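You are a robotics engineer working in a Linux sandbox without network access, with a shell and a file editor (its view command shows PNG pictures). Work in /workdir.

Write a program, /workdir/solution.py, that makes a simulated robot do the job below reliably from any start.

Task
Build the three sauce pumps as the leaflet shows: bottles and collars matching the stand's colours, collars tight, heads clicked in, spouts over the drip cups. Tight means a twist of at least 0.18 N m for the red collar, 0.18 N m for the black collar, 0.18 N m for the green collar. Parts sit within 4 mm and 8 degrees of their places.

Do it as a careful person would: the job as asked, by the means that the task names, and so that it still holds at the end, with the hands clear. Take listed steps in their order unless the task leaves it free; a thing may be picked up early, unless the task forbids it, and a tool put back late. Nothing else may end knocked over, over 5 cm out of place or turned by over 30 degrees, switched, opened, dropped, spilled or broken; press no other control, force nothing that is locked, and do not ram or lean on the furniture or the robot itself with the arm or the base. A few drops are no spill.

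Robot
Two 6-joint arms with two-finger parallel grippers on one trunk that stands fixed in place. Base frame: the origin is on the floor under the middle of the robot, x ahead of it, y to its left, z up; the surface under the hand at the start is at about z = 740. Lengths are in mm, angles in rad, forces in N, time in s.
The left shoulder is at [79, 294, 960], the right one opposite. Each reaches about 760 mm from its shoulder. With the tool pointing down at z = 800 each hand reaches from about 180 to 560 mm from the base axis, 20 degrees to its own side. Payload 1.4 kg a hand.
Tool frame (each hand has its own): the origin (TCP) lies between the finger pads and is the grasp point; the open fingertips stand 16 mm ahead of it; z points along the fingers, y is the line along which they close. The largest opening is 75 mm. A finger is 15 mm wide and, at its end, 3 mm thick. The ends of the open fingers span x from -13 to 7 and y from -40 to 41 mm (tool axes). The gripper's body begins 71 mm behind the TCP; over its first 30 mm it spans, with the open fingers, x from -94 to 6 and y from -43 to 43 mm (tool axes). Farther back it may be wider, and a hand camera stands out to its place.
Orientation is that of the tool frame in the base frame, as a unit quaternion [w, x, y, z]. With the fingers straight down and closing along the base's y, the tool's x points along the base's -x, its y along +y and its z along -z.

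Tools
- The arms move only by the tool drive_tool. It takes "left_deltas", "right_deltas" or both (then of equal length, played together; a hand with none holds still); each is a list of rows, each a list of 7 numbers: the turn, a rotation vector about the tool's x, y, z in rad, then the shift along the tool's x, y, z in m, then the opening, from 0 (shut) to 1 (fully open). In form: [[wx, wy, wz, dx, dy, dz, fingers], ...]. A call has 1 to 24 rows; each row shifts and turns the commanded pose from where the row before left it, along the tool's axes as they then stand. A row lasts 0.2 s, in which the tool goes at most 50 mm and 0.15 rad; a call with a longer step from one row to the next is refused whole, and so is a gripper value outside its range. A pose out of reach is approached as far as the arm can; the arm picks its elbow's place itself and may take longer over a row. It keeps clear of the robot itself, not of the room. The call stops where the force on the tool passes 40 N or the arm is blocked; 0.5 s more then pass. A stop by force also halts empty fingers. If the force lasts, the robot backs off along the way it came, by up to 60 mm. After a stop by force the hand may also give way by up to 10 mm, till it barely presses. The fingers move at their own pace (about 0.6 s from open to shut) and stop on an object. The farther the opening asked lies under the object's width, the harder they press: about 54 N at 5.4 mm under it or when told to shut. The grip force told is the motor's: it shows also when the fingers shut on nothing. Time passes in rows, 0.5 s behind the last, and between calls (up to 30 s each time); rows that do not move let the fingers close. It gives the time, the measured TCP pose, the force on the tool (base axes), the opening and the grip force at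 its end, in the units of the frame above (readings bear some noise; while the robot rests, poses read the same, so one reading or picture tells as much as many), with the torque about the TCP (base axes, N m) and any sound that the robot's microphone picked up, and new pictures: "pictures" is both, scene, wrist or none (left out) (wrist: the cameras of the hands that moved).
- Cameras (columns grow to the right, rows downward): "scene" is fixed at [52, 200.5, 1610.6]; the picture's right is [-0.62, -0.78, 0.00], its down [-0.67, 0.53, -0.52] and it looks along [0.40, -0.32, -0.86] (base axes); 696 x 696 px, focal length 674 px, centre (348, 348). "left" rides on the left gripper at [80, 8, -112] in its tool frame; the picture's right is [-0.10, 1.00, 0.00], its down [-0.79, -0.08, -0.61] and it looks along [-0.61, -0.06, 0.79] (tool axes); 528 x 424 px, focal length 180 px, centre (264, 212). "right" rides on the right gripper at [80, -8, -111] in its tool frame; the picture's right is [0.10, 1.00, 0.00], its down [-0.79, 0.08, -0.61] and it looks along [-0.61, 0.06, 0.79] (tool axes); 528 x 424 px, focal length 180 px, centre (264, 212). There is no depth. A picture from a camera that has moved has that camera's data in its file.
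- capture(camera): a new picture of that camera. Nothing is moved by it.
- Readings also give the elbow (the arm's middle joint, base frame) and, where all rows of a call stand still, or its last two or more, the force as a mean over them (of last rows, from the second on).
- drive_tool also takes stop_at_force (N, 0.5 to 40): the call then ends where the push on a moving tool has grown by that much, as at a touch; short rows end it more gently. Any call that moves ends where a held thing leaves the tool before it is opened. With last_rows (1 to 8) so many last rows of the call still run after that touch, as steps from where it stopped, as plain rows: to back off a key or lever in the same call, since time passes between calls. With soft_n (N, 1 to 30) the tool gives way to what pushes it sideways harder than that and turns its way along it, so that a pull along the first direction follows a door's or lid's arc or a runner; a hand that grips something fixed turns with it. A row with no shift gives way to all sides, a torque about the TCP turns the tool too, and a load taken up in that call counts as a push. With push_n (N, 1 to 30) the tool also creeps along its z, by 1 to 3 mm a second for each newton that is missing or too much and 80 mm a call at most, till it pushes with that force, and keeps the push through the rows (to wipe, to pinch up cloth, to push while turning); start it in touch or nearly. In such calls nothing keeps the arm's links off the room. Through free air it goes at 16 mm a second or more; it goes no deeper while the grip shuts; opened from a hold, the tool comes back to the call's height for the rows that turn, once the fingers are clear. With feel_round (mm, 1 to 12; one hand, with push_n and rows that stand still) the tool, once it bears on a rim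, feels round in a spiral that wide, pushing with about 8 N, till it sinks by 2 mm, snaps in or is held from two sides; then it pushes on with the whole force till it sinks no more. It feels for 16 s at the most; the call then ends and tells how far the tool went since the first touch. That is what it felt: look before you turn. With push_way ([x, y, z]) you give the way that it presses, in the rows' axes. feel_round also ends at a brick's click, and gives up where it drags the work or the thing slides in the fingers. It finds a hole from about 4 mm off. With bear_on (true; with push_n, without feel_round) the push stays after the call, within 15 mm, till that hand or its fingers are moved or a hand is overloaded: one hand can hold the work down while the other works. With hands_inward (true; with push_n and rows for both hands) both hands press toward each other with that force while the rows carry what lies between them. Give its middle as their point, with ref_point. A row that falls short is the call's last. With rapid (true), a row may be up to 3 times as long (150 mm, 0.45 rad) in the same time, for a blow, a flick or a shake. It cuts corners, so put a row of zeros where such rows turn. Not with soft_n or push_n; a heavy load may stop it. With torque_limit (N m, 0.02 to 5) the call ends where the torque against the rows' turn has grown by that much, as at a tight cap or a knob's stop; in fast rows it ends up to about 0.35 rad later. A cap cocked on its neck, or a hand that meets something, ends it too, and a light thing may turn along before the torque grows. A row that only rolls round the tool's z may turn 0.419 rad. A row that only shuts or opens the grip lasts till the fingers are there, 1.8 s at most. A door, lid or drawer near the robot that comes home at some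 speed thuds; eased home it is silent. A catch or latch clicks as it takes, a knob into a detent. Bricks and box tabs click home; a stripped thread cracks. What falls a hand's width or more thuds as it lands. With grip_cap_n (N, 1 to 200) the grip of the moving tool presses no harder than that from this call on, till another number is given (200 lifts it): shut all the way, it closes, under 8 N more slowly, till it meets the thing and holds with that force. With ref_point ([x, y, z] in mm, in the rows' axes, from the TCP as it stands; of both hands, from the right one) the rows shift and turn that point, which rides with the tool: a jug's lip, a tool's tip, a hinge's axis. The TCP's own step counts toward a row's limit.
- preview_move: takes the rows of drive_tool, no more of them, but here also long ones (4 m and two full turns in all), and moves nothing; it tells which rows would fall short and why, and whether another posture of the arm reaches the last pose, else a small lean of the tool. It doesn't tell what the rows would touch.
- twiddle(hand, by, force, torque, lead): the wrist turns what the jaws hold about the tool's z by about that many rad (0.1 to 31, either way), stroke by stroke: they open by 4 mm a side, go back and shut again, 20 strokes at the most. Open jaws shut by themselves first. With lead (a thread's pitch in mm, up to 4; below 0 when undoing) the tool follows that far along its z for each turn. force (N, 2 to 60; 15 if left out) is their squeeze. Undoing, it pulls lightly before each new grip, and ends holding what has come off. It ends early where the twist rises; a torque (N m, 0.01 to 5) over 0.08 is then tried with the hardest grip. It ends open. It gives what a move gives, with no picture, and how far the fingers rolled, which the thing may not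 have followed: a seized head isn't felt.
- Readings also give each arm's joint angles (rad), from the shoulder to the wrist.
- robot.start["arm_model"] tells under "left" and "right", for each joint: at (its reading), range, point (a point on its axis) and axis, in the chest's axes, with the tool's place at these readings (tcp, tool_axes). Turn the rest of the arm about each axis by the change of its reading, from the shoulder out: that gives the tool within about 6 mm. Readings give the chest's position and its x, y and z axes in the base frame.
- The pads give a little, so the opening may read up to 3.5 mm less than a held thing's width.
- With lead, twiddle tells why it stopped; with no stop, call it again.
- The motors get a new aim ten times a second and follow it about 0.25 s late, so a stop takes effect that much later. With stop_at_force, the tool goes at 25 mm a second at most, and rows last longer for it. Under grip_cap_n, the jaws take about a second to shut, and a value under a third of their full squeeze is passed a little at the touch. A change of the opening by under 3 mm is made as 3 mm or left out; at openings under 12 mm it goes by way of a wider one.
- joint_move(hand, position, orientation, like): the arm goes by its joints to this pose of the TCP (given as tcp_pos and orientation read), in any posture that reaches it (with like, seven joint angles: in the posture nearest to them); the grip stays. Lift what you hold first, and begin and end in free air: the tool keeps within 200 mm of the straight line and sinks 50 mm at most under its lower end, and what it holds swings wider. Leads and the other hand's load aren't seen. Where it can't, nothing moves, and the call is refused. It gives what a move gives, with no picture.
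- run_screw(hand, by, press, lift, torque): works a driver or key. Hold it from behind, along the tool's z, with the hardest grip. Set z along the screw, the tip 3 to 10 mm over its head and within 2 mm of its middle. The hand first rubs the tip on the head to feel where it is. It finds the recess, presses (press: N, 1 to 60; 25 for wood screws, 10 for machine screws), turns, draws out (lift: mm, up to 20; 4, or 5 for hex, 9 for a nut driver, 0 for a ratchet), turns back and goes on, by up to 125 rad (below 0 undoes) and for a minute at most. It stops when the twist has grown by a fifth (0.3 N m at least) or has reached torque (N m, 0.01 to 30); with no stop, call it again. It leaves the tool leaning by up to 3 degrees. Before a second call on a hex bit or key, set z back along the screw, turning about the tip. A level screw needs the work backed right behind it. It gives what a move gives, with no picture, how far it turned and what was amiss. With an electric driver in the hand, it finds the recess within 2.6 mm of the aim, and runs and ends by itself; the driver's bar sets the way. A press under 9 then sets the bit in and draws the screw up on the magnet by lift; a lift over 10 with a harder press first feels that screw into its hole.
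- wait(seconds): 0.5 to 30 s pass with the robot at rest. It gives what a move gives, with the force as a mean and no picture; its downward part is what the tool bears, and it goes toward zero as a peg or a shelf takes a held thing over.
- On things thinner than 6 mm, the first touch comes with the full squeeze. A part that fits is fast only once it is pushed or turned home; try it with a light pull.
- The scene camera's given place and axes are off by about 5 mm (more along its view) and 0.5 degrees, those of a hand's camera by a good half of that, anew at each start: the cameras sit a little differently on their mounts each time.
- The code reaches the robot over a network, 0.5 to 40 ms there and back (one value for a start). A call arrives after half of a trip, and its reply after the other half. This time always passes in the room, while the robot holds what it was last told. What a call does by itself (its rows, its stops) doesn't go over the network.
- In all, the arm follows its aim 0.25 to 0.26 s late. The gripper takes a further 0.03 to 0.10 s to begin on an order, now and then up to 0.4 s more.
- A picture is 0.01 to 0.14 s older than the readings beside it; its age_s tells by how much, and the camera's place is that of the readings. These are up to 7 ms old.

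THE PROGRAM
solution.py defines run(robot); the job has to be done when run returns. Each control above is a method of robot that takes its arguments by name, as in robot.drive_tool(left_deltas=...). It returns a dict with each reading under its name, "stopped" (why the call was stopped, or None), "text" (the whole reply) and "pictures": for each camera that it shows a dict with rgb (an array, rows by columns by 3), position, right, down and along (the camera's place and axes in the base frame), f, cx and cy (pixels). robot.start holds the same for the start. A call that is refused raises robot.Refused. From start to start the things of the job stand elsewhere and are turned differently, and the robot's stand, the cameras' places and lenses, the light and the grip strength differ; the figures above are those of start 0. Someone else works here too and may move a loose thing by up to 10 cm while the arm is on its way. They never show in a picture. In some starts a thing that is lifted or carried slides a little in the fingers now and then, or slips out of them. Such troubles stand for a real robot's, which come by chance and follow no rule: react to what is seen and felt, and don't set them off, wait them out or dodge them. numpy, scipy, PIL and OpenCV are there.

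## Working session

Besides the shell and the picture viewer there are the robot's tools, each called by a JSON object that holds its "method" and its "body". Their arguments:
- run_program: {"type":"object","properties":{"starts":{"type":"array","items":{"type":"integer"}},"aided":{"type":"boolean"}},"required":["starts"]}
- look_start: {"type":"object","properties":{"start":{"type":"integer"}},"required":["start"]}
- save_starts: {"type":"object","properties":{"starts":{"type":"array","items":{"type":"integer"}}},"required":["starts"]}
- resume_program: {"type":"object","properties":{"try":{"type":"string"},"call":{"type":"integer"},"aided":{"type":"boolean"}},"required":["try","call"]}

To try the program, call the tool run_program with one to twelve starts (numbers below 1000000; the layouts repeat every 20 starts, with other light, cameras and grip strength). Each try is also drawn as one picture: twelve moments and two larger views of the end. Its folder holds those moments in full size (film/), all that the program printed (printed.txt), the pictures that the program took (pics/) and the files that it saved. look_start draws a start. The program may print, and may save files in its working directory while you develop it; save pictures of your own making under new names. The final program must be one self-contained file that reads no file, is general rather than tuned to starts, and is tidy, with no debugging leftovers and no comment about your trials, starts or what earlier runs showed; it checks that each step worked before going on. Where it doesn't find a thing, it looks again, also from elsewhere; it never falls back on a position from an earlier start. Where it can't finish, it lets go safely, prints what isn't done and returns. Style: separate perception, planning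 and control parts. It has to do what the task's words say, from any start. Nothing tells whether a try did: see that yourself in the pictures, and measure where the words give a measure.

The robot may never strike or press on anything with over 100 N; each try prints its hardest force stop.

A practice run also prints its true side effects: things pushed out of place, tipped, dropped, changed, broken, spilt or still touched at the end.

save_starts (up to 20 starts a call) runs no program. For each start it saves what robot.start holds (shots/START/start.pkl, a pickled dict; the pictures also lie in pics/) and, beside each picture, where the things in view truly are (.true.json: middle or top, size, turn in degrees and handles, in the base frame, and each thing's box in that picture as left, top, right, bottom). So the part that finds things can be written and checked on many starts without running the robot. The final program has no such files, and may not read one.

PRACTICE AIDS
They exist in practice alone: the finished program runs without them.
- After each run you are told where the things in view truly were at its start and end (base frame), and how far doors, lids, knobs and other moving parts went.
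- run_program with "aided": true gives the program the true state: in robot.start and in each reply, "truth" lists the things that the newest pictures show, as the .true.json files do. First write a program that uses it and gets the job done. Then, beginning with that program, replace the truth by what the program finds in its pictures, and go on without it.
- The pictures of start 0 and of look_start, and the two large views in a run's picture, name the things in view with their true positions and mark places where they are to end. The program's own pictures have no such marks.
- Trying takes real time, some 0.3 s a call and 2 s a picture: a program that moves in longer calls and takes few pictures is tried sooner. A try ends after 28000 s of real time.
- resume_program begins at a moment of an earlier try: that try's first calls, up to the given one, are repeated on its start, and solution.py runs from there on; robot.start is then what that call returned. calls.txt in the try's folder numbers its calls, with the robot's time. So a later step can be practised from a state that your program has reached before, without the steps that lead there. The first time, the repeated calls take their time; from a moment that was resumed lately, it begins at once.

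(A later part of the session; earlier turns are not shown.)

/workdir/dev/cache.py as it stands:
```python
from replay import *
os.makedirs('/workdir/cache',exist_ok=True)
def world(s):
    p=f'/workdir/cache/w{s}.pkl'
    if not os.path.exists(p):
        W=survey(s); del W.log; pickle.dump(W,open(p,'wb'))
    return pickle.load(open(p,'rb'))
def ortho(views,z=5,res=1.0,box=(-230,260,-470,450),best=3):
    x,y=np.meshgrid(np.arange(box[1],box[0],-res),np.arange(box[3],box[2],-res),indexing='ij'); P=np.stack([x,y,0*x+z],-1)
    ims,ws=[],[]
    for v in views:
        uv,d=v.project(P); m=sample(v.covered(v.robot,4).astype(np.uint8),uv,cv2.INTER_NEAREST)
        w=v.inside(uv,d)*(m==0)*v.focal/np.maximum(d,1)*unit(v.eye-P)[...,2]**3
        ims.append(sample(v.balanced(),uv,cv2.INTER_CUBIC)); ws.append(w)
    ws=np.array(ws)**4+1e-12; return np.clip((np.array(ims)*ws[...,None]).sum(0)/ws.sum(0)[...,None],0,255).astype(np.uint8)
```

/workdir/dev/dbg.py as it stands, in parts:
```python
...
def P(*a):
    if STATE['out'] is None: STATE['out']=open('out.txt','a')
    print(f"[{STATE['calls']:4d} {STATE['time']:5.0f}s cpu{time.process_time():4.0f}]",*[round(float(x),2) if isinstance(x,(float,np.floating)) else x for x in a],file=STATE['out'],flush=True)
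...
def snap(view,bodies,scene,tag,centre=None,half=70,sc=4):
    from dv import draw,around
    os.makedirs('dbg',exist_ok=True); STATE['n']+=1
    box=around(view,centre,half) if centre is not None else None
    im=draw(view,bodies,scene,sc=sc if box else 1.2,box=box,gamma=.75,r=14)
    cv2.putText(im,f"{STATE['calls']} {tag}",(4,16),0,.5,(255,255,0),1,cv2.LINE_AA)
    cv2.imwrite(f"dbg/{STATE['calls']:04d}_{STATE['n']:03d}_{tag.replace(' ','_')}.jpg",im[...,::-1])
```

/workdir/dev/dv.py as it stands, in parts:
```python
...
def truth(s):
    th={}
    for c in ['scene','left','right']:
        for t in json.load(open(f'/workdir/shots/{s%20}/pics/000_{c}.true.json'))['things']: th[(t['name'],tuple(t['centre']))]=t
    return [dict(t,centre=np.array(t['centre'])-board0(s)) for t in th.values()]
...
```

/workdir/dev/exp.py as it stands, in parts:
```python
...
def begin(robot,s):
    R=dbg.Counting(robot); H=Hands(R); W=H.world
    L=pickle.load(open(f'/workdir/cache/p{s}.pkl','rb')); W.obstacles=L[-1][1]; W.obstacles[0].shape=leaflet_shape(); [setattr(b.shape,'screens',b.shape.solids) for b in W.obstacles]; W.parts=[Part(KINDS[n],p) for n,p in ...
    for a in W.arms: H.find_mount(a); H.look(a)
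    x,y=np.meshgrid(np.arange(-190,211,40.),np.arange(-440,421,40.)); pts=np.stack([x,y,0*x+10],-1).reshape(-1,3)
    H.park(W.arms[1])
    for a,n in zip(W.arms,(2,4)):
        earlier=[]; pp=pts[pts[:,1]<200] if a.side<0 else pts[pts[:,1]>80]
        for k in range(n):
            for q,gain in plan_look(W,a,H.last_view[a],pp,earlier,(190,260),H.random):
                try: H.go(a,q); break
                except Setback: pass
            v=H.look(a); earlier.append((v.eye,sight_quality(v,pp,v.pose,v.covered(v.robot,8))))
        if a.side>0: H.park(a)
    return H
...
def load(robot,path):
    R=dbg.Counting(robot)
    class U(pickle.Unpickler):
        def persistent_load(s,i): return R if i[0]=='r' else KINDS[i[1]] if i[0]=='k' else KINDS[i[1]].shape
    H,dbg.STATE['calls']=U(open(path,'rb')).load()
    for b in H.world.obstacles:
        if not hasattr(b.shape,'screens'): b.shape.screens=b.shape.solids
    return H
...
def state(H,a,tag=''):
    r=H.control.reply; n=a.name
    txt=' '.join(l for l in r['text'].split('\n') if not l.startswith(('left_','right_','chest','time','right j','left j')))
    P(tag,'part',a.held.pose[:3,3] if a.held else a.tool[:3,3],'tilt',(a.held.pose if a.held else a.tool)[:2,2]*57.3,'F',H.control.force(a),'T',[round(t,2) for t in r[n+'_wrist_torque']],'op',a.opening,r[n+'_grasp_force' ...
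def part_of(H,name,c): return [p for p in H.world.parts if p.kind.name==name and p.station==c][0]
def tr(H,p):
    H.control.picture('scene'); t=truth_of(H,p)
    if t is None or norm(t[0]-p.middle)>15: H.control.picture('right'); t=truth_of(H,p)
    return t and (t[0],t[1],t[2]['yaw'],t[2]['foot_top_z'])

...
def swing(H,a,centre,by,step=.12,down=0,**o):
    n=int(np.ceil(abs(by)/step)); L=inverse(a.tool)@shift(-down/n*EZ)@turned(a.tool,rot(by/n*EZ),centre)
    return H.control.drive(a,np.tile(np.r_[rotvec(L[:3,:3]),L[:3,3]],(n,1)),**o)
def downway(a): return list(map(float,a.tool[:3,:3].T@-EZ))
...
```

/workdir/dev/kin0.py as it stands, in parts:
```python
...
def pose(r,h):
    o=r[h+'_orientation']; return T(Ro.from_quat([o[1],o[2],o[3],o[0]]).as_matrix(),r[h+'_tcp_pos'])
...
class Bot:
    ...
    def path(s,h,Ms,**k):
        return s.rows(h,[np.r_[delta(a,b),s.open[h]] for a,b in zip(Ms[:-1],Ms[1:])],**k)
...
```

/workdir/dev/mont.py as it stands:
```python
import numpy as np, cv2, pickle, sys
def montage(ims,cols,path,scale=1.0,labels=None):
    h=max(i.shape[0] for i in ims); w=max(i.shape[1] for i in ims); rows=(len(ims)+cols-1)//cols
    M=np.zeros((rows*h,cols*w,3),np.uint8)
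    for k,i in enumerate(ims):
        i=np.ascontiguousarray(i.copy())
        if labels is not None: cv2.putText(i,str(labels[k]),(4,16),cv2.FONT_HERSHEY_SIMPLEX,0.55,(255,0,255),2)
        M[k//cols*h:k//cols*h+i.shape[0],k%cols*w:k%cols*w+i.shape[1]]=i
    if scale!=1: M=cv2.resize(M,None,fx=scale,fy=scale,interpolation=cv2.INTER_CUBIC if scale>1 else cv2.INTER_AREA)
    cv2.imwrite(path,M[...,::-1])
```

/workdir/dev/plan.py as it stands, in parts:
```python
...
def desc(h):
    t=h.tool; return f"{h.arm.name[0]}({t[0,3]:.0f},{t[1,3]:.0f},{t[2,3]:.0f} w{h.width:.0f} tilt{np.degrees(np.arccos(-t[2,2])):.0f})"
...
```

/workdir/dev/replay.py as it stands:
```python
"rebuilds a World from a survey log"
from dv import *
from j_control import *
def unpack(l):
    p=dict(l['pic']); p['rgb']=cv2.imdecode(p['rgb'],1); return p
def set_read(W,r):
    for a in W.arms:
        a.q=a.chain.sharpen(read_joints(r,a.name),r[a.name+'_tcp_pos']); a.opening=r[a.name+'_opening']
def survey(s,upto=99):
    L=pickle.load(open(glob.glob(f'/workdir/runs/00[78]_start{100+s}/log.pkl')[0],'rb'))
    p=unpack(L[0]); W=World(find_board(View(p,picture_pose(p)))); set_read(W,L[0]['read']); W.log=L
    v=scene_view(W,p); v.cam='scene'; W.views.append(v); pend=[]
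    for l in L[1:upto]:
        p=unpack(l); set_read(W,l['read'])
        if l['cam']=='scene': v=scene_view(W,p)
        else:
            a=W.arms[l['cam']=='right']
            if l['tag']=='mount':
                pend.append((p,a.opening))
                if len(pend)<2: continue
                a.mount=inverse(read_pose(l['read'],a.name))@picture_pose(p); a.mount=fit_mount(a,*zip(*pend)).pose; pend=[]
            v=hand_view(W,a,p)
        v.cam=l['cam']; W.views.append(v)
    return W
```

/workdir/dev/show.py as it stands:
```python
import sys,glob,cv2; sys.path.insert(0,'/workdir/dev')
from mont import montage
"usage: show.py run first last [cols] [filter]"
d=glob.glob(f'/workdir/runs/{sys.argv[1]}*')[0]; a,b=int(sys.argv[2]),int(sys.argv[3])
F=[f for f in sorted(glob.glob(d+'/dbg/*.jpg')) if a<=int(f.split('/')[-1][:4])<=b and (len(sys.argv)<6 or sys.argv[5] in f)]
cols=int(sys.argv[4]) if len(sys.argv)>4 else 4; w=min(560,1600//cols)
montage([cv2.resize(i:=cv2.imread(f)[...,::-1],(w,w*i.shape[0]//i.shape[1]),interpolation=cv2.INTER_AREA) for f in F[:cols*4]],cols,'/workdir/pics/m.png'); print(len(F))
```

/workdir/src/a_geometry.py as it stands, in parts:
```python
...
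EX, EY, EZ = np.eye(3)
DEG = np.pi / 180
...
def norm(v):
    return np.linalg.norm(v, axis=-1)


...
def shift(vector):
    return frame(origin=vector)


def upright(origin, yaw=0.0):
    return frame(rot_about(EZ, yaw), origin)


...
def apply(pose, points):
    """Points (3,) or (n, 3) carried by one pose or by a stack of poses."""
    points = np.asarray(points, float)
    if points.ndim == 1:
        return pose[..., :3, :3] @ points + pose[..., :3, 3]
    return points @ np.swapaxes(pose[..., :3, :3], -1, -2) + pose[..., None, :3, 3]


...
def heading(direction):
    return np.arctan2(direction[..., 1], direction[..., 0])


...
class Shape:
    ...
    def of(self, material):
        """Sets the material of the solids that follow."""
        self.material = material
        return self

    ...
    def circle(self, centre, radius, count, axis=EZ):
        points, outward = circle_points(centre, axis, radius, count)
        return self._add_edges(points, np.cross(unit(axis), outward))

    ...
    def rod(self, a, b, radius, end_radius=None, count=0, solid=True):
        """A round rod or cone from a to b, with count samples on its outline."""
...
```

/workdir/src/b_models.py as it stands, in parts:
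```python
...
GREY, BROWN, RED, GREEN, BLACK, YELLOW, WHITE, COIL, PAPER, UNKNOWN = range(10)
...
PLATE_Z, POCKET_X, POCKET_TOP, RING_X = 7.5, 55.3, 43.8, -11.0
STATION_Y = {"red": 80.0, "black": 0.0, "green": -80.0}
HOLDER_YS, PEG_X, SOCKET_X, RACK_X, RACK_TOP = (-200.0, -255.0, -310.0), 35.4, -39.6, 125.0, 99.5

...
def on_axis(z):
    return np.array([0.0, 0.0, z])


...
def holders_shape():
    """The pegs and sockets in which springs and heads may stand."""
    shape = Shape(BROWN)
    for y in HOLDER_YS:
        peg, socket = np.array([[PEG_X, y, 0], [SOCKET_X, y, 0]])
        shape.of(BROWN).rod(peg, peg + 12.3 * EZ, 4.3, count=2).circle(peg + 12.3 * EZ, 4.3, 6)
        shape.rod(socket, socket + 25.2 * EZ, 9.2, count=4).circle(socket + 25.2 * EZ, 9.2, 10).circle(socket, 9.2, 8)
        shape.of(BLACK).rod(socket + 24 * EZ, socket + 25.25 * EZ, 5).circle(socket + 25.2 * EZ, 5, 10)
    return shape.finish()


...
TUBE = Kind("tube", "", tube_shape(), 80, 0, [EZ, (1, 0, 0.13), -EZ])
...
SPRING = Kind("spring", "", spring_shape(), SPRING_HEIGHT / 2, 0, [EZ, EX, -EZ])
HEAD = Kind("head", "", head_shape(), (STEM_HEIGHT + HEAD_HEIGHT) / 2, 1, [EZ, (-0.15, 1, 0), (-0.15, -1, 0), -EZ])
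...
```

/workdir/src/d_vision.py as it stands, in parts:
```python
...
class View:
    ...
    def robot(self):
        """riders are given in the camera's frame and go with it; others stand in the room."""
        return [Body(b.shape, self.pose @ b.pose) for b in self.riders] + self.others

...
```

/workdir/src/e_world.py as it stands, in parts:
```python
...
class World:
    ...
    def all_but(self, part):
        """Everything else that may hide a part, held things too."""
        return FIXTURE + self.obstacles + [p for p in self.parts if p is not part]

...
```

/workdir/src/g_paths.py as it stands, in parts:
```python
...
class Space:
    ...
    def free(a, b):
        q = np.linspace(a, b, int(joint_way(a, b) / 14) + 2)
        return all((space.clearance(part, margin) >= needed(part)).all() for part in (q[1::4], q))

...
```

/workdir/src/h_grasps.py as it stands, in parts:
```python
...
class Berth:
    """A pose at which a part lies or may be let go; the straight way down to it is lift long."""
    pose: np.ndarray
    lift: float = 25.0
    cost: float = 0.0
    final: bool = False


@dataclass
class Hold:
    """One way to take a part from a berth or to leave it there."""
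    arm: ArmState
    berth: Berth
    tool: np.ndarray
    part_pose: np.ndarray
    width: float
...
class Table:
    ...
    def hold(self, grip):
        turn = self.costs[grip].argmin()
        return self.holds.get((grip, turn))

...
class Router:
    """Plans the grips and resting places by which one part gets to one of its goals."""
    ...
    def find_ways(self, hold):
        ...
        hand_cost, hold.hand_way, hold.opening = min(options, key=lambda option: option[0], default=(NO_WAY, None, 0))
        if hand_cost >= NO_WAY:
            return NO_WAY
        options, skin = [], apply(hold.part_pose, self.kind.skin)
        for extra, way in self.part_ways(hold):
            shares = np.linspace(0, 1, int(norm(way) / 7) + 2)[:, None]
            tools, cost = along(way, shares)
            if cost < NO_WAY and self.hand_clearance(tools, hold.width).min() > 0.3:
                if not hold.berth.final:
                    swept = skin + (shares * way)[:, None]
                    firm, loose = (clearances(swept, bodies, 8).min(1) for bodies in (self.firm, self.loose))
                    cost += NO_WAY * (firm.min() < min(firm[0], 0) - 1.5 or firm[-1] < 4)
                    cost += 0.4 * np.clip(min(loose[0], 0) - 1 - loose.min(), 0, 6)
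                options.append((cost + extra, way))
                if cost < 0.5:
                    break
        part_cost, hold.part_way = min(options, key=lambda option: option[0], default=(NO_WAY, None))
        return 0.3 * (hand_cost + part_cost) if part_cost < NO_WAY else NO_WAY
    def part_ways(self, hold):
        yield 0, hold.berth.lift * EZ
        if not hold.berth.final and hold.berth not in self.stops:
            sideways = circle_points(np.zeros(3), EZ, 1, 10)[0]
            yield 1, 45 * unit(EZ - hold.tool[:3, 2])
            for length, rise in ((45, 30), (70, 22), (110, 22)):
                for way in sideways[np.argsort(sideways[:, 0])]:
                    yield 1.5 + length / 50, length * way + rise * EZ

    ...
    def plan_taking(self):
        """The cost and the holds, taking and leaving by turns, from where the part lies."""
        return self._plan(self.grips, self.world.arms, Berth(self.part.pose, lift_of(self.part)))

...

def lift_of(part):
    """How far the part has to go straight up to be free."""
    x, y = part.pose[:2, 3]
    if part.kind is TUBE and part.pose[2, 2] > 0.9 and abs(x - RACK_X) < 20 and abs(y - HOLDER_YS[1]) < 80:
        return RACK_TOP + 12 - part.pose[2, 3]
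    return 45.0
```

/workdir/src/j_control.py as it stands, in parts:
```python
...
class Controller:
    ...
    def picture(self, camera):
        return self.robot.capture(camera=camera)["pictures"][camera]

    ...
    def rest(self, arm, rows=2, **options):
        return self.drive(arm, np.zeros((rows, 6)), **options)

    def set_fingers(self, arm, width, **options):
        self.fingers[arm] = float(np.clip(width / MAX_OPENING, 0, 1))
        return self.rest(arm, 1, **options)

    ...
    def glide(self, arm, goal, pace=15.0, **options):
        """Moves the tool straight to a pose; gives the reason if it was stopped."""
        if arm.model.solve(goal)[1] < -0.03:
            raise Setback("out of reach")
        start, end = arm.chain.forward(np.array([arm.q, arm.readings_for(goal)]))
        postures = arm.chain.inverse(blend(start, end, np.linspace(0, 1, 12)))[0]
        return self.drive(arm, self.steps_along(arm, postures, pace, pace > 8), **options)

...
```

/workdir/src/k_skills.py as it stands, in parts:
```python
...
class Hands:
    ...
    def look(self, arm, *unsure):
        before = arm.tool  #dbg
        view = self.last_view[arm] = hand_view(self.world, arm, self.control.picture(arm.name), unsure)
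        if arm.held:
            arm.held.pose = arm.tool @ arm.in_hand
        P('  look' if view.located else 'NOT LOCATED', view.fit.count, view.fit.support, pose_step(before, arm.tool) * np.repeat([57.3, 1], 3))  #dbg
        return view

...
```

View /workdir/pics/m.png

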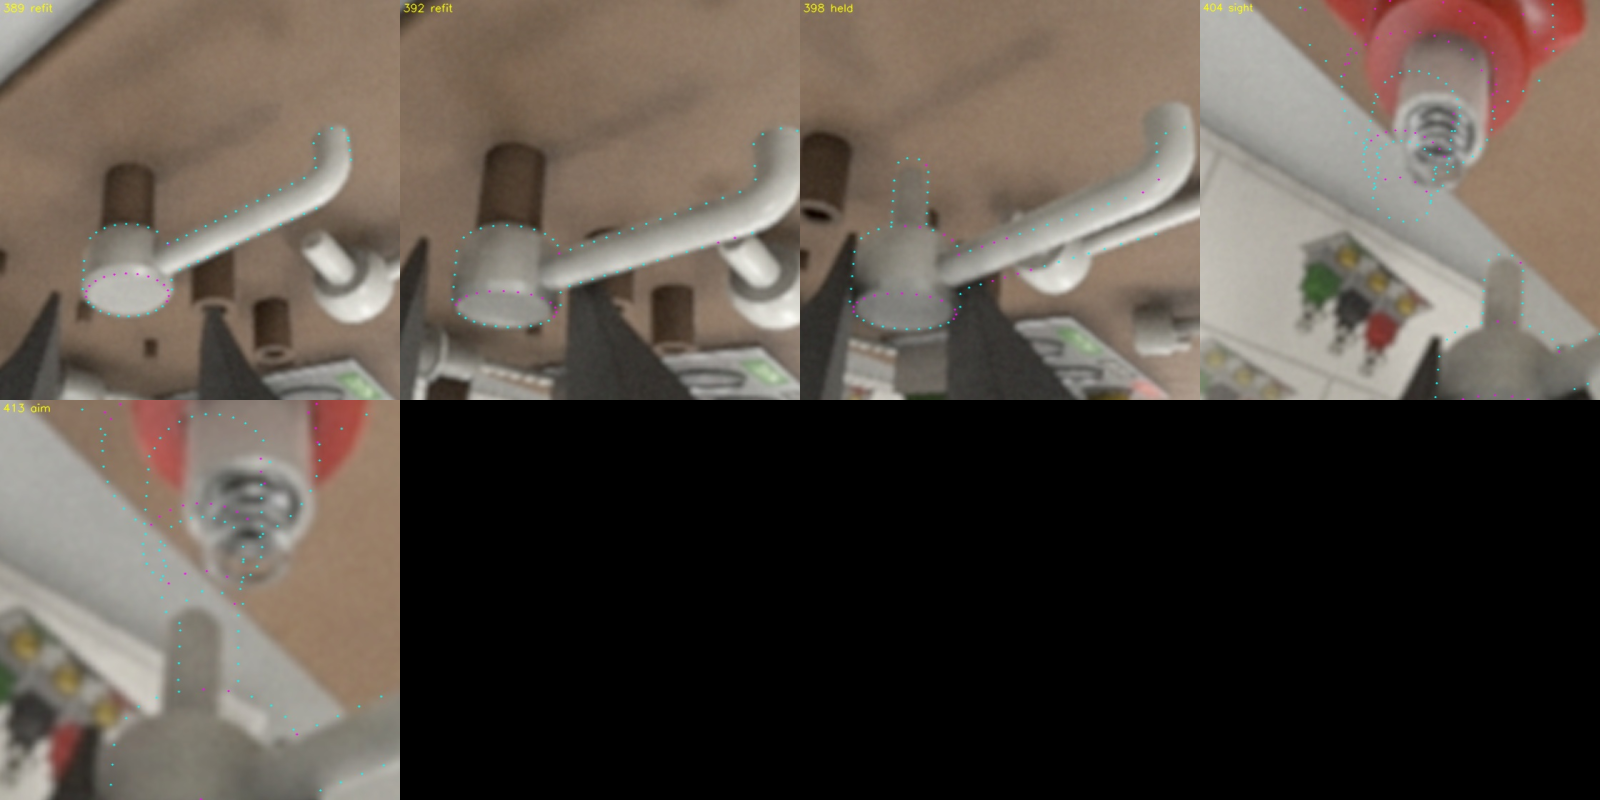

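```bash
cd /workdir; export OMP_NUM_THREADS=1; cat > /tmp/t.py <<'E'
import sys; sys.path[:0]=['/workdir/src','/workdir/dev']
from exp import *
class R: start={}
H=load(R,'/workdir/runs/028_start0/sprung.pkl')
G=[Berth(upright((POCKET_X,80,138),np.pi+a),28,abs(a)*.6,True) for a in np.arange(-8,9)*15*DEG]
for p in H.world.parts:
    if p.kind.name=='head':
        t=time.time(); c,hs=Router(H.world,p,G,H.random).plan_taking(); print(p.pose[:3,3],c,[(desc(h),h.part_way) for h in hs],time.time()-t)
E
python /tmp/t.py
python - <<'E'
p='/workdir/src/h_grasps.py'; s=open(p).read()
s=s.replace('''    """A pose at which a part lies or may be let go; the straight way down to it is lift long."""
    pose: np.ndarray
    lift: float = 25.0
    cost: float = 0.0
    final: bool = False
''','''    """A pose at which a part lies or may be let go; the straight way down to it is lift long.

    At a final berth or in a holder, something guides the part, so that this way is the only one.
    """
    pose: np.ndarray
    lift: float = 25.0
    cost: float = 0.0
    final: bool = False
    in_holder: bool = False

    @property
    def guided(self):
        return self.final or self.in_holder
''')
s=s.replace("                if not hold.berth.final:\n                    swept","                if not hold.berth.guided:\n                    swept")
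s=s.replace("if not hold.berth.final and hold.berth not in self.stops:","if not hold.berth.guided and hold.berth not in self.stops:")
s=s.replace("Berth(self.part.pose, lift_of(self.part))","berth_of(self.part)")
s=s[:s.index('def lift_of')]+'''def berth_of(part):
    """Where a part lies, and how far it has to go straight up to be free."""
    axis = apply(part.pose, np.outer(np.linspace(0, part.shape.corners[:, 2].max(), 12), EZ))
    holder = {TUBE: (RACK_X, RACK_TOP), SPRING: (PEG_X, PEG_TOP), HEAD: (SOCKET_X, SOCKET_TOP)}.get(part.kind)
    if holder and abs(part.pose[2, 2]) > 0.85:
        x, top = holder
        if any(((norm(axis[:, :2] - (x, y)) < 8) & (np.abs(axis[:, 2] - top) < 8)).any() for y in HOLDER_YS):
            return Berth(part.pose, top + 14 - axis[:, 2].min(), in_holder=True)
    return Berth(part.pose, 45.0)
'''
open(p,'w').write(s)
p='/workdir/src/b_models.py'; s=open(p).read()
s=s.replace('''HOLDER_YS, PEG_X, SOCKET_X, RACK_X, RACK_TOP = (-200.0, -255.0, -310.0), 35.4, -39.6, 125.0, 99.5''','''HOLDER_YS = (-200.0, -255.0, -310.0)
PEG_X, PEG_TOP, SOCKET_X, SOCKET_TOP, RACK_X, RACK_TOP = 35.4, 12.3, -39.6, 25.2, 125.0, 99.5''')
s=s.replace("peg + 12.3 * EZ","peg + PEG_TOP * EZ")
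s=s.replace('''        shape.rod(socket, socket + 25.2 * EZ, 9.2, count=4).circle(socket + 25.2 * EZ, 9.2, 10).circle(socket, 9.2, 8)
        shape.of(BLACK).rod(socket + 24 * EZ, socket + 25.25 * EZ, 5).circle(socket + 25.2 * EZ, 5, 10)''','''        top = socket + SOCKET_TOP * EZ
        shape.rod(socket, top, 9.2, count=4).circle(top, 9.2, 10).circle(socket, 9.2, 8)
        shape.of(BLACK).rod(top - EZ, top + 0.05 * EZ, 5).circle(top, 5, 10)''')
open(p,'w').write(s)
E
python /tmp/t.py
```

```text
[-132.2 -107.9   13.9] 3.370326471489861 [('r(-93,-87,21 w8 tilt8)', array([ 0.,  0., 45.])), ('r(51,105,175 w8 tilt90)', array([ 0.,  0., 28.]))] 1.4535443782806396
[ -83.6 -259.2   13.9] 3.704365755636078 [('r(-112,-218,21 w8 tilt24)', array([ 0.,  0., 45.])), ('r(30,68,180 w8 tilt68)', array([ 0.,  0., 28.]))] 0.5317459106445312
[ -40.1 -309.8    0.7] 1.9947778805631724 [('r(-42,-311,39 w28 tilt30)', array([-70.,   0.,  22.])), ('r(54,78,177 w28 tilt30)', array([ 0.,  0., 28.]))] 3.2291982173919678
[-132.2 -107.9   13.9] 3.370326471489861 [('r(-93,-87,21 w8 tilt8)', array([ 0.,  0., 45.])), ('r(51,105,175 w8 tilt90)', array([ 0.,  0., 28.]))] 1.4034559726715088
[ -83.6 -259.2   13.9] 3.704365755636078 [('r(-112,-218,21 w8 tilt24)', array([ 0.,  0., 45.])), ('r(30,68,180 w8 tilt68)', array([ 0.,  0., 28.]))] 0.524465799331665
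[ -40.1 -309.8    0.7] 1.1247778805631725 [('r(-42,-311,39 w28 tilt30)', array([ 0. ,  0. , 38.5])), ('r(54,78,177 w28 tilt30)', array([ 0.,  0., 28.]))] 0.21698999404907227
```

{"method": "resume_program", "body": {"try": "028_start0", "call": 385, "aided": true}}

```text
start 0: the program ran to its end; ended at 429 s after 72 calls; force stops 0; side effects: pu head2 is still touched; picture: runs/030_start0/film.png
truly, at the start (base frame, mm): red bottle middle [504.0, 114.0, 802.0], turned 72.0 degrees; pump tube middle [582.0, -368.0, 765.0], turned 13.0 degrees; spring middle [673.0, -444.0, 758.0], turned 175.0 degrees; drip cup middle [320.0, -197.0, 756.0], turned 167.0 degrees; black bottle middle [608.0, 36.0, 802.0], turned 72.0 degrees; pump tube middle [410.0, -356.0, 762.0], turned -51.0 degrees; spring middle [672.0, -324.0, 747.0], turned -90.0 degrees; drip cup middle [469.0, 10.0, 760.0], turned 178.0 degrees; green bottle middle [610.0, 115.0, 802.0], turned -90.0 degrees; pump tube middle [615.0, -500.0, 816.0], turned -90.0 degrees; spring middle [471.0, -542.0, 768.0], turned -133.0 degrees; drip cup middle [365.0, 26.0, 760.0], turned -90.0 degrees; red collar middle [359.0, 131.0, 758.0], turned -92.0 degrees; pump head middle [377.0, -428.0, 760.0], turned -178.0 degrees; black collar middle [301.0, -17.0, 748.0], turned 26.0 degrees; pump head middle [383.0, -271.0, 760.0], turned 85.0 degrees
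truly, at the end (base frame, mm): red bottle middle [547.0, -109.0, 811.0], turned 0.0 degrees; pump tube middle [584.0, -368.0, 765.0], turned 13.0 degrees; drip cup middle [319.0, -197.0, 756.0], turned 167.0 degrees; black bottle middle [545.0, -190.0, 810.0], turned 89.0 degrees; pump tube middle [547.0, -109.0, 829.0], turned 56.0 degrees; spring middle [672.0, -324.0, 747.0], turned -90.0 degrees; drip cup middle [479.0, -110.0, 768.0], turned 8.0 degrees; green bottle middle [545.0, -269.0, 810.0], turned -90.0 degrees; pump tube middle [545.0, -269.0, 828.0], turned -21.0 degrees; spring middle [550.0, -109.0, 883.0], turned 134.0 degrees; drip cup middle [365.0, 26.0, 760.0], turned -90.0 degrees; red collar middle [550.0, -109.0, 859.0], turned 48.0 degrees; pump head middle [377.0, -427.0, 760.0], turned -178.0 degrees; black collar middle [301.0, -17.0, 748.0], turned 26.0 degrees; pump head middle [383.0, -271.0, 760.0], turned 85.0 degrees; green collar middle [430.0, 136.0, 758.0], turned -90.0 degrees
```

```bash
cd /workdir; cat runs/030_start0/out.txt | cut -c1-230;  python dev/show.py 030 0 999 4
```

```text
[ 385     0s cpu   3] PLAN head red 1.12 r(-42,-311,39 w28 tilt30) r(54,78,177 w28 tilt30)
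[ 388   395s cpu   3]   look 320 0.48 [ 0.   0.1 -0.1 -0.4  0.1  0.2]
[ 389   395s cpu   3]   refit head [-2.  -2.  -0.4 -0.1 -0.6 -0.4] 124 0.77
[ 392   397s cpu   3]   look 316 0.49 [-0.   0.  -0.1 -0.6 -0.6  0.5]
[ 392   397s cpu   3]   refit head [ 0.6  0.2  0.8 -0.3 -0.4  0.8] 62 0.55
[ 392   397s cpu   3] at grip None [ 0.5  0.2  0.8 -0.7  1.5 -1.6]
[ 395   400s cpu   3] shut 26.7 28.0 42.5
[ 396   400s cpu   3]   look 299 0.46 [-0.1 -0.   0.   0.1  0.  -0.1]
[ 396   400s cpu   3]   in hand head [-0.3 -1.4 -0.7  0.1  0.1  0.1] 64 0.51
[ 396   400s cpu   3]   depth 0.39 [ 0.6  0.7 -0.4]
[ 398   401s cpu   3]   look 343 0.51 [ 0.1  0.   0.  -0.1  0.5 -1. ]
[ 398   401s cpu   3]   in hand head [-1.  -0.6 -0.8 -0.4 -0.1 -0.3] 64 0.46
[ 398   401s cpu   3] lifted None 26.7
[ 398   401s cpu   3] LEAVE 0.51 r(54,78,176 w28 tilt28)
[ 400   406s cpu   4]   look 522 0.6 [-0.1  0.   0.1  0.6 -0.4  0.8]
[ 400   406s cpu   4]   in hand head [-0.6 -2.9 -0.4 -0.   0.5 -0. ] 69 0.4
[ 400   406s cpu   4] SAVED head
[ 402   406s cpu   4] [-1.9 -2.2 57.2] (array([-107.,  -81.,   10.]), 90, 85.0, [740.0, 780.0])
[ 402   406s cpu   4] [20, 20, 18, 12, 18, 19, 18, 18]
[ 404   407s cpu   4]   look 480 0.61 [-0.2  0.1 -0.1 -0.1 -0.1 -0. ]
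[ 404   407s cpu   4]   seated red bottle [-0.6 -0.5  0. ] 27 0.48
[ 404   407s cpu   4]   seated red collar [-0.9 -0.   0. ] 29 0.76
[ 404   407s cpu   4]   seated tube [-1.1  1.6 -0. ] 35 0.49
[ 404   407s cpu   4]   seated spring [-0.4  0.8 -0. ] 15 0.31
[ 406   408s cpu   4]   track [-0.2 -0.9  0. ] 103 0.57
[ 406   408s cpu   4] MISS [ 0.1 -0.8 -1.9]
[ 407   409s cpu   4] MISS [-0.8 -0.1 -4.1]
[ 408   410s cpu   4] MISS [ 0.9  1.2 -1.9]
[ 409   410s cpu   4] MISS [-1.1 -0.6 -4.3]
[ 410   411s cpu   4] MISS [ 0.3 -0.4 -1.5]
[ 411   412s cpu   4] MISS [ 0.7  0.5 -2.1]
[ 412   412s cpu   4] MISS [-0.5 -0.9 -4.9]
[ 413   413s cpu   4] MISS [ 0.5  0.1 -3.5]
[ 414   415s cpu   4] pushed part [ 57.6  78.8 139.8] tilt [0.4 0.2] F [1.8 0.8 1.9] T [-0.03, 0.05, -0.03] op 26.7 42.2 
[ 417   415s cpu   4] (array([-107.,  -81.,   10.]), 90, 85.0, [740.0, 780.0]) (array([ 56.,  79., 132.]), 0, 134.0, [864.0, 900.0])
[ 417   415s cpu   4] PUSHED [-0.6 -0.1 10.2]
[ 417   415s cpu   4] True
[ 417   415s cpu   4] SAVED headin
[ 418   416s cpu   4] push 3 part [ 58.4  78.5 132.4] tilt [0.4 0.2] F [2.  0.7 1.6] T [0.01, 0.03, -0.05] op 26.7 42.4 
[ 421   416s cpu   4] (array([-107.,  -81.,   10.]), 90, 85.0, [740.0, 780.0]) (array([ 56.,  79., 132.]), 2, 134.0, [864.0, 900.0])
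[ 422   418s cpu   4] push 3 part [ 59.5  79.4 127.2] tilt [0.1 0.1] F [2.8 1.1 3.1] T [-0.1, 0.1, -0.02] op 26.7 42.4 
[ 425   418s cpu   4] (array([-107.,  -81.,   10.]), 90, 85.0, [740.0, 780.0]) (array([ 58.,  80., 133.]), 2, 134.0, [864.0, 901.0])
[ 426   419s cpu   4] push 6 part [ 60.9  79.3 126.9] tilt [-0.1 -0. ] F [3.2 1.2 7.8] T [-0.06, 0.13, -0.03] op 26.7 42.2 
[ 429   419s cpu   4] (array([-107.,  -81.,   10.]), 90, 85.0, [740.0, 780.0]) (array([ 59.,  80., 133.]), 2, 134.0, [864.0, 901.0])
[ 430   421s cpu   4] push 6 part [ 61.1  79.5 126.4] tilt [-0.2 -0.1] F [3.  1.1 7.5] T [-0.06, 0.19, -0.06] op 26.7 42.4 
[ 433   421s cpu   4] (array([-107.,  -81.,   10.]), 90, 85.0, [740.0, 780.0]) (array([ 59.,  80., 133.]), 2, 134.0, [864.0, 901.0])
[ 434   422s cpu   4] push 10 part [ 61.6  80.1 125.8] tilt [-0.4 -0.3] F [-2.1 -0.8  9.8] T [-0.06, 0.13, -0.04] op 26.7 42.9 
[ 437   422s cpu   4] (array([-107.,  -81.,   10.]), 90, 85.0, [740.0, 780.0]) (array([ 60.,  80., 133.]), 2, 134.0, [864.0, 901.0])
[ 438   423s cpu   4] push 10 part [ 62.2  80.5 125.3] tilt [-0.5 -0.3] F [-1.6 -1.1 12.1] T [-0.05, 0.17, 0.02] op 26.7 42.1 
[ 441   423s cpu   4] (array([-107.,  -81.,   10.]), 90, 85.0, [740.0, 780.0]) (array([ 60.,  80., 133.]), 3, 134.0, [864.0, 901.0])
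[ 442   425s cpu   4] push 15 part [ 61.2  80.5 123.5] tilt [-0.5 -0.4] F [-1.3 -1.1 15.5] T [-0.15, 0.37, 0.0] op 26.7 42.5 heard: snap
[ 445   425s cpu   4] (array([-107.,  -81.,   10.]), 90, 85.0, [740.0, 780.0]) (array([ 60.,  81., 133.]), 3, 134.0, [864.0, 901.0])
[ 446   426s cpu   4] push 15 part [ 61.   80.4 123.3] tilt [-0.4 -0.5] F [-1.2 -0.7 16.7] T [-0.18, 0.39, 0.0] op 26.7 41.8 
[ 449   426s cpu   4] (array([-107.,  -81.,   10.]), 90, 85.0, [740.0, 780.0]) (array([ 60.,  81., 133.]), 3, 134.0, [864.0, 901.0])
[ 450   428s cpu   4] push 20 part [ 61.1  80.5 122.2] tilt [-0.5 -0.6] F [-2.7 -1.3 19.9] T [-0.22, 0.49, 0.01] op 26.7 42.3 
[ 453   428s cpu   4] (array([-107.,  -81.,   10.]), 90, 85.0, [740.0, 780.0]) (array([ 60.,  81., 133.]), 3, 134.0, [864.0, 901.0])
[ 454   429s cpu   4] push 25 part [ 61.   81.1 121. ] tilt [-0.5 -0.9] F [-6.  -2.8 23.8] T [-0.23, 0.59, 0.01] op 26.7 42.1 
[ 457   429s cpu   4] (array([-107.,  -81.,   10.]), 90, 85.0, [740.0, 780.0]) (array([ 60.,  81., 133.]), 3, 134.0, [864.0, 901.0])
5
```

View /workdir/pics/m.png

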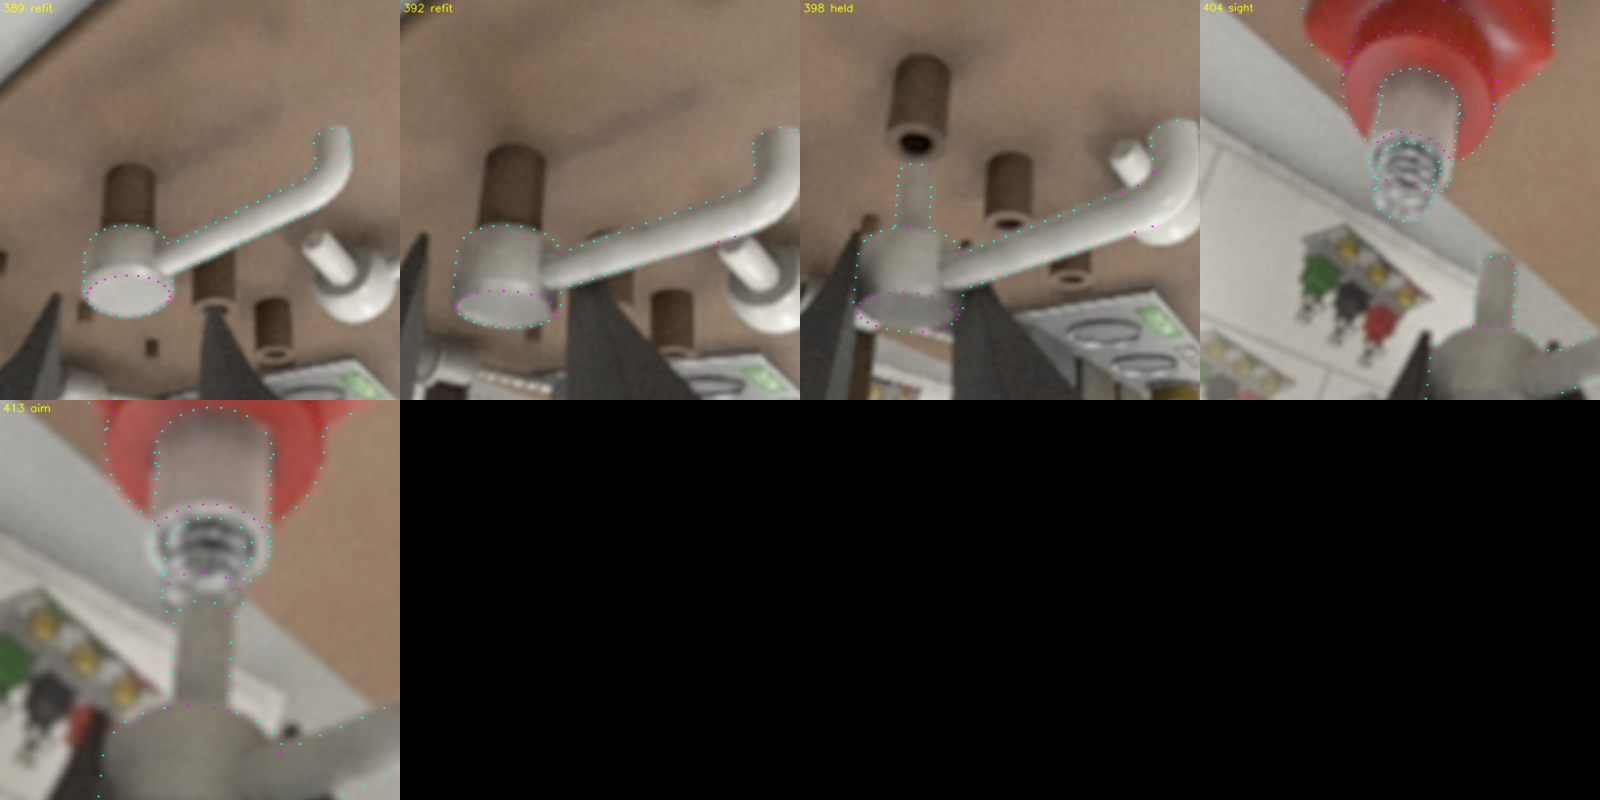

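```bash
cd /workdir; cat > solution.py <<'E'
import sys; sys.path[:0]=['/workdir/src','/workdir/dev']
from exp import *
def run(robot):
    H=load(robot,'/workdir/runs/030_start0/headin.pkl'); C=H.control; a,h,p=H.saved; b=part_of(H,'bottle','red'); s=part_of(H,'spring','red')
    def heads(tag):
        out=[]
        for cam in ('scene','right'):
            v=C.picture(cam); out+=[(t['centre'],t['yaw'],t['tilt'],t['foot_top_z']) for t in C.robot.truth if 'head' in t['name'] and t['centre'][2]>850]
        P(tag,out,tr(H,b)); snap(H.look(a),[p],H.world.all_but(None),tag,apply(p.pose,on_axis(25)),80,3)
    C.rest(a,8,push_n=3,push_way=downway(a)); state(H,a,'down'); heads('down')
    C.set_fingers(a,42); C.rest(a); a.held=None; heads('released')
    C.set_fingers(a,0); C.rest(a); heads('regripped')
    for k in range(3): C.rest(a,4,push_n=18,push_way=downway(a)); state(H,a,'click')
    heads('clicked'); C.set_fingers(a,42); C.rest(a); heads('released'); 
    C.glide(a,shift(3*EZ)@a.tool); C.set_fingers(a,0,grip_cap_n=20); C.rest(a)
    for k in range(3): swing(H,a,apply(a.tool,a.in_hand@np.r_[a.site,1]@np.eye(4)[:,:3]),.2); state(H,a,'swing'); heads('swung')
    C.rest(a,4,push_n=5,push_way=[-x for x in downway(a)]); state(H,a,'pulled'); heads('pulled')
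    C.set_fingers(a,42); C.rest(a); heads('released')
E
```

```text
(no output)
```

{"method": "resume_program", "body": {"try": "030_start0", "call": 417, "aided": true}}

```text
start 0: the program ran to its end; ended at 440 s after 59 calls; force stops 0; side effects: none; picture: runs/031_start0/film.png
truly, at the start (base frame, mm): red bottle middle [504.0, 114.0, 802.0], turned 72.0 degrees; pump tube middle [582.0, -368.0, 765.0], turned 13.0 degrees; spring middle [673.0, -444.0, 758.0], turned 175.0 degrees; drip cup middle [320.0, -197.0, 756.0], turned 167.0 degrees; black bottle middle [608.0, 36.0, 802.0], turned 72.0 degrees; pump tube middle [410.0, -356.0, 762.0], turned -51.0 degrees; spring middle [672.0, -324.0, 747.0], turned -90.0 degrees; drip cup middle [469.0, 10.0, 760.0], turned 178.0 degrees; green bottle middle [610.0, 115.0, 802.0], turned -90.0 degrees; pump tube middle [615.0, -500.0, 816.0], turned -90.0 degrees; spring middle [471.0, -542.0, 768.0], turned -133.0 degrees; drip cup middle [365.0, 26.0, 760.0], turned -90.0 degrees; red collar middle [359.0, 131.0, 758.0], turned -92.0 degrees; pump head middle [377.0, -428.0, 760.0], turned -178.0 degrees; black collar middle [301.0, -17.0, 748.0], turned 26.0 degrees; pump head middle [383.0, -271.0, 760.0], turned 85.0 degrees
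truly, at the end (base frame, mm): red bottle middle [545.0, -110.0, 810.0], turned 1.0 degrees; pump tube middle [584.0, -368.0, 765.0], turned 13.0 degrees; drip cup middle [319.0, -197.0, 756.0], turned 167.0 degrees; black bottle middle [545.0, -190.0, 810.0], turned 89.0 degrees; pump tube middle [544.0, -110.0, 828.0], turned 57.0 degrees; spring middle [672.0, -324.0, 747.0], turned -90.0 degrees; drip cup middle [479.0, -110.0, 768.0], turned 8.0 degrees; green bottle middle [545.0, -269.0, 810.0], turned -90.0 degrees; pump tube middle [545.0, -269.0, 828.0], turned -21.0 degrees; spring middle [545.0, -110.0, 882.0], turned 130.0 degrees; drip cup middle [365.0, 26.0, 760.0], turned -90.0 degrees; red collar middle [545.0, -110.0, 858.0], turned 49.0 degrees; pump head middle [377.0, -428.0, 760.0], turned -178.0 degrees; black collar middle [301.0, -17.0, 748.0], turned 26.0 degrees; pump head middle [383.0, -271.0, 760.0], turned 85.0 degrees; green collar middle [430.0, 136.0, 758.0], turned -90.0 degrees
```

```bash
cd /workdir; grep -v "  look" runs/031_start0/out.txt | cut -c1-230;  python dev/show.py 031 0 999 5
```

```text
[ 418   417s cpu   1] down part [ 59.6  79.3 127.4] tilt [0.2 0. ] F [3.3 1.4 3.5] T [-0.02, 0.11, -0.01] op 26.7 41.9 
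[ 421   417s cpu   1] down [] (array([57., 80., 61.]), 2, 0.0, [758.0, 864.0])
[ 427   419s cpu   1] released [] (array([55., 80., 60.]), 0, 0.0, [758.0, 862.0])
[ 433   422s cpu   1] regripped [] (array([56., 79., 60.]), 1, 0.0, [758.0, 863.0])
[ 435   423s cpu   1] click part [ 58.   79.7 159.4] tilt [18.3 16.5] F [ 0.5  0.4 13.2] T [-0.27, 0.39, 0.0] op 26.7 41.7 heard: snap
[ 436   424s cpu   1] click part [ 58.   79.6 158.8] tilt [18.5 16.5] F [-1.2 -0.4 17.9] T [-0.29, 0.38, 0.02] op 26.7 42.3 
[ 437   426s cpu   1] click part [ 58.2  79.6 158.5] tilt [18.5 16.5] F [-6.5 -2.3 18.5] T [-0.22, 0.51, 0.02] op 26.7 42.5 
[ 440   426s cpu   1] clicked [([518.0, -111.0, 897.0], -89.0, 1, [873.0, 920.0]), ([518.0, -111.0, 897.0], -89.0, 1, [873.0, 920.0])] (array([57., 80., 60.]), 1, 0.0, [758.0, 863.0])
[ 446   428s cpu   1] released [] (array([56., 80., 60.]), 0, 0.0, [758.0, 862.0])
[ 451   433s cpu   1] swing part [ 59.1  79.2 148. ] tilt [14.1 19.7] F [-7.  -2.3 -0.7] T [0.03, -0.04, 0.0] op 25.1 16.7 heard: pop
[ 454   433s cpu   1] swung [] (array([56., 79., 61.]), 2, 1.0, [758.0, 864.0])
[ 456   435s cpu   1] swing part [ 59.1  79.  147.8] tilt [10.2 22. ] F [-5.4 -1.5  0.3] T [-0.07, -0.04, 0.0] op 25.1 16.2 
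[ 459   435s cpu   1] swung [] (array([56., 79., 61.]), 2, 0.0, [758.0, 864.0])
[ 461   436s cpu   2] swing part [ 59.2  79.1 149.3] tilt [ 5.7 23.6] F [-1.2 -1.3 -1.2] T [0.05, -0.02, -0.04] op 25.1 16.1 
[ 464   436s cpu   2] swung [] (array([56., 79., 61.]), 2, 0.0, [758.0, 865.0])
[ 466   438s cpu   2] pulled part [ 57.5  78.8 158.3] tilt [ 5.7 23.3] F [-4.2 -1.1 -1.6] T [-0.02, -0.03, 0.0] op 25.1 16.4 
[ 469   438s cpu   2] pulled [] (array([56., 79., 61.]), 2, 0.0, [758.0, 864.0])
[ 475   440s cpu   2] released [] (array([55., 80., 60.]), 0, 1.0, [758.0, 862.0])
10
```

View /workdir/pics/m.png

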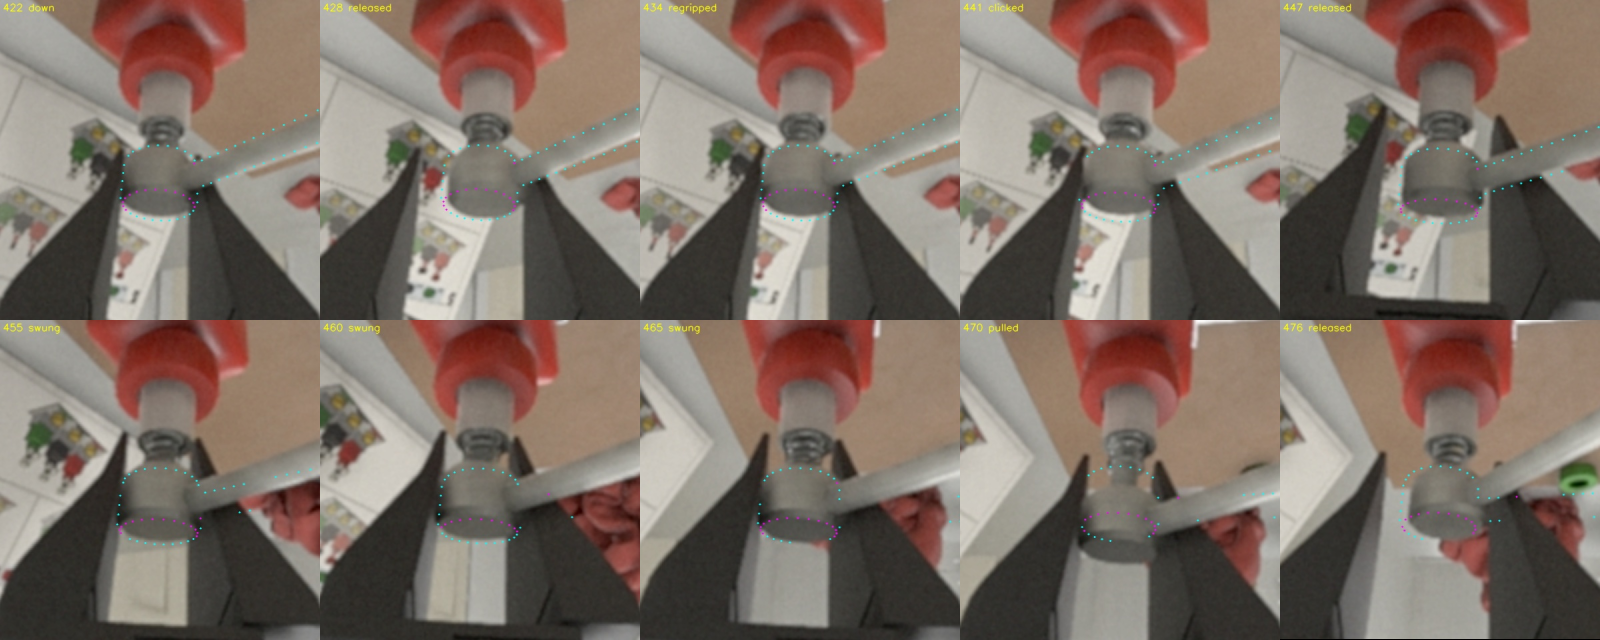

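```bash
cd /workdir
export OMP_NUM_THREADS=1; cat > /tmp/t.py <<'E'
import sys; sys.path[:0]=['/workdir/src','/workdir/dev']
from cache import *
np.set_printoptions(precision=0)
for s in range(20):
    L=pickle.load(open(f'/workdir/cache/p{s}.pkl','rb')); ob=L[-1][1]
    T=truth(s); odd=[f"{t['name']}:{t['tilt']}" for t in T if ('collar' in t['name'] or 'cup' in t['name'] or 'bottle' in t['name']) and t['tilt']>3]
    print(s,OFFS[s],'leaf',ob[0].pose[:2,3],round(heading(ob[0].pose[:3,0])/DEG),[(b.shape.corners.min(0),b.shape.corners.max(0)) for b in ob[1:]].__repr__().replace('array',''),odd)
E
python /tmp/t.py
```

```text
0 (0, 0) leaf [221.  80.] 9 [(([-97., 395., -15.]), ([161., 653., 151.]))] ['drip cup:23']
1 (0, -50) leaf [211.  66.] -5 [(([-105.,  395.,  -15.]), ([145., 629., 159.]))] ['drip cup:33', 'drip cup:25']
2 (-50, 50) leaf [218. -50.] -2 [(([-97., 387., -15.]), ([145., 661., 151.]))] ['drip cup:33', 'drip cup:18']
3 (50, 150) leaf [213.  23.] -3 [(([-105.,  395.,  -15.]), ([145., 605., 151.]))] ['red collar:18']
4 (-50, 50) leaf [236.  33.] -1 [(([-97., 387., -15.]), ([145., 661., 151.]))] ['drip cup:28', 'green bottle:90']
5 (-50, -50) leaf [208.  64.] 1 [(([-105.,  387.,  -15.]), ([145., 661., 159.]))] []
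6 (0, 50) leaf [213. -44.] 1 [(([-105.,  371.,  -15.]), ([145., 661., 159.]))] ['green bottle:90', 'black collar:20']
7 (-50, 0) leaf [234. -89.] 10 [(([-97., 395., -15.]), ([129., 661., 151.]))] ['drip cup:18']
8 (0, -50) leaf [194.  -1.] 0 [(([-97., 395., -15.]), ([145., 653., 159.]))] ['drip cup:32']
9 (-50, 100) leaf [193.  -0.] 0 [(([-97., 395., -15.]), ([145., 629., 207.]))] []
10 (-50, -50) leaf [216. -15.] -5 [(([-97., 387., -15.]), ([145., 661., 191.]))] ['drip cup:19', 'drip cup:27']
11 (-50, 100) leaf [194.   0.] 0 [(([-97., 371., -15.]), ([145., 637., 151.]))] []
12 (0, 50) leaf [230.  -5.] 8 [(([-97., 387., -15.]), ([145., 661., 167.]))] ['drip cup:20']
13 (0, 0) leaf [233.  26.] 6 [(([-105.,  395.,  -15.]), ([137., 605., 231.]))] ['drip cup:21', 'black bottle:17', 'drip cup:28']
14 (0, 0) leaf [218. -91.] -3 [(([-137.,  395.,  -15.]), ([145., 661., 151.]))] []
15 (-50, 50) leaf [217.  13.] -1 [(([-97., 387., -15.]), ([145., 661., 151.]))] []
16 (-50, 0) leaf [ 181. -119.] 0 [(([-97., 387., -15.]), ([145., 653., 159.]))] []
17 (-50, 50) leaf [194.   0.] 0 [(([-97., 395., -15.]), ([145., 661., 175.]))] ['drip cup:14']
18 (0, 0) leaf [193.  -0.] 0 [(([-105.,  387.,  -15.]), ([145., 645., 151.]))] ['drip cup:20']
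19 (0, -50) leaf [237. -61.] 8 [(([-89., 387., -15.]), ([129., 661., 143.]))] ['green bottle:13']
```

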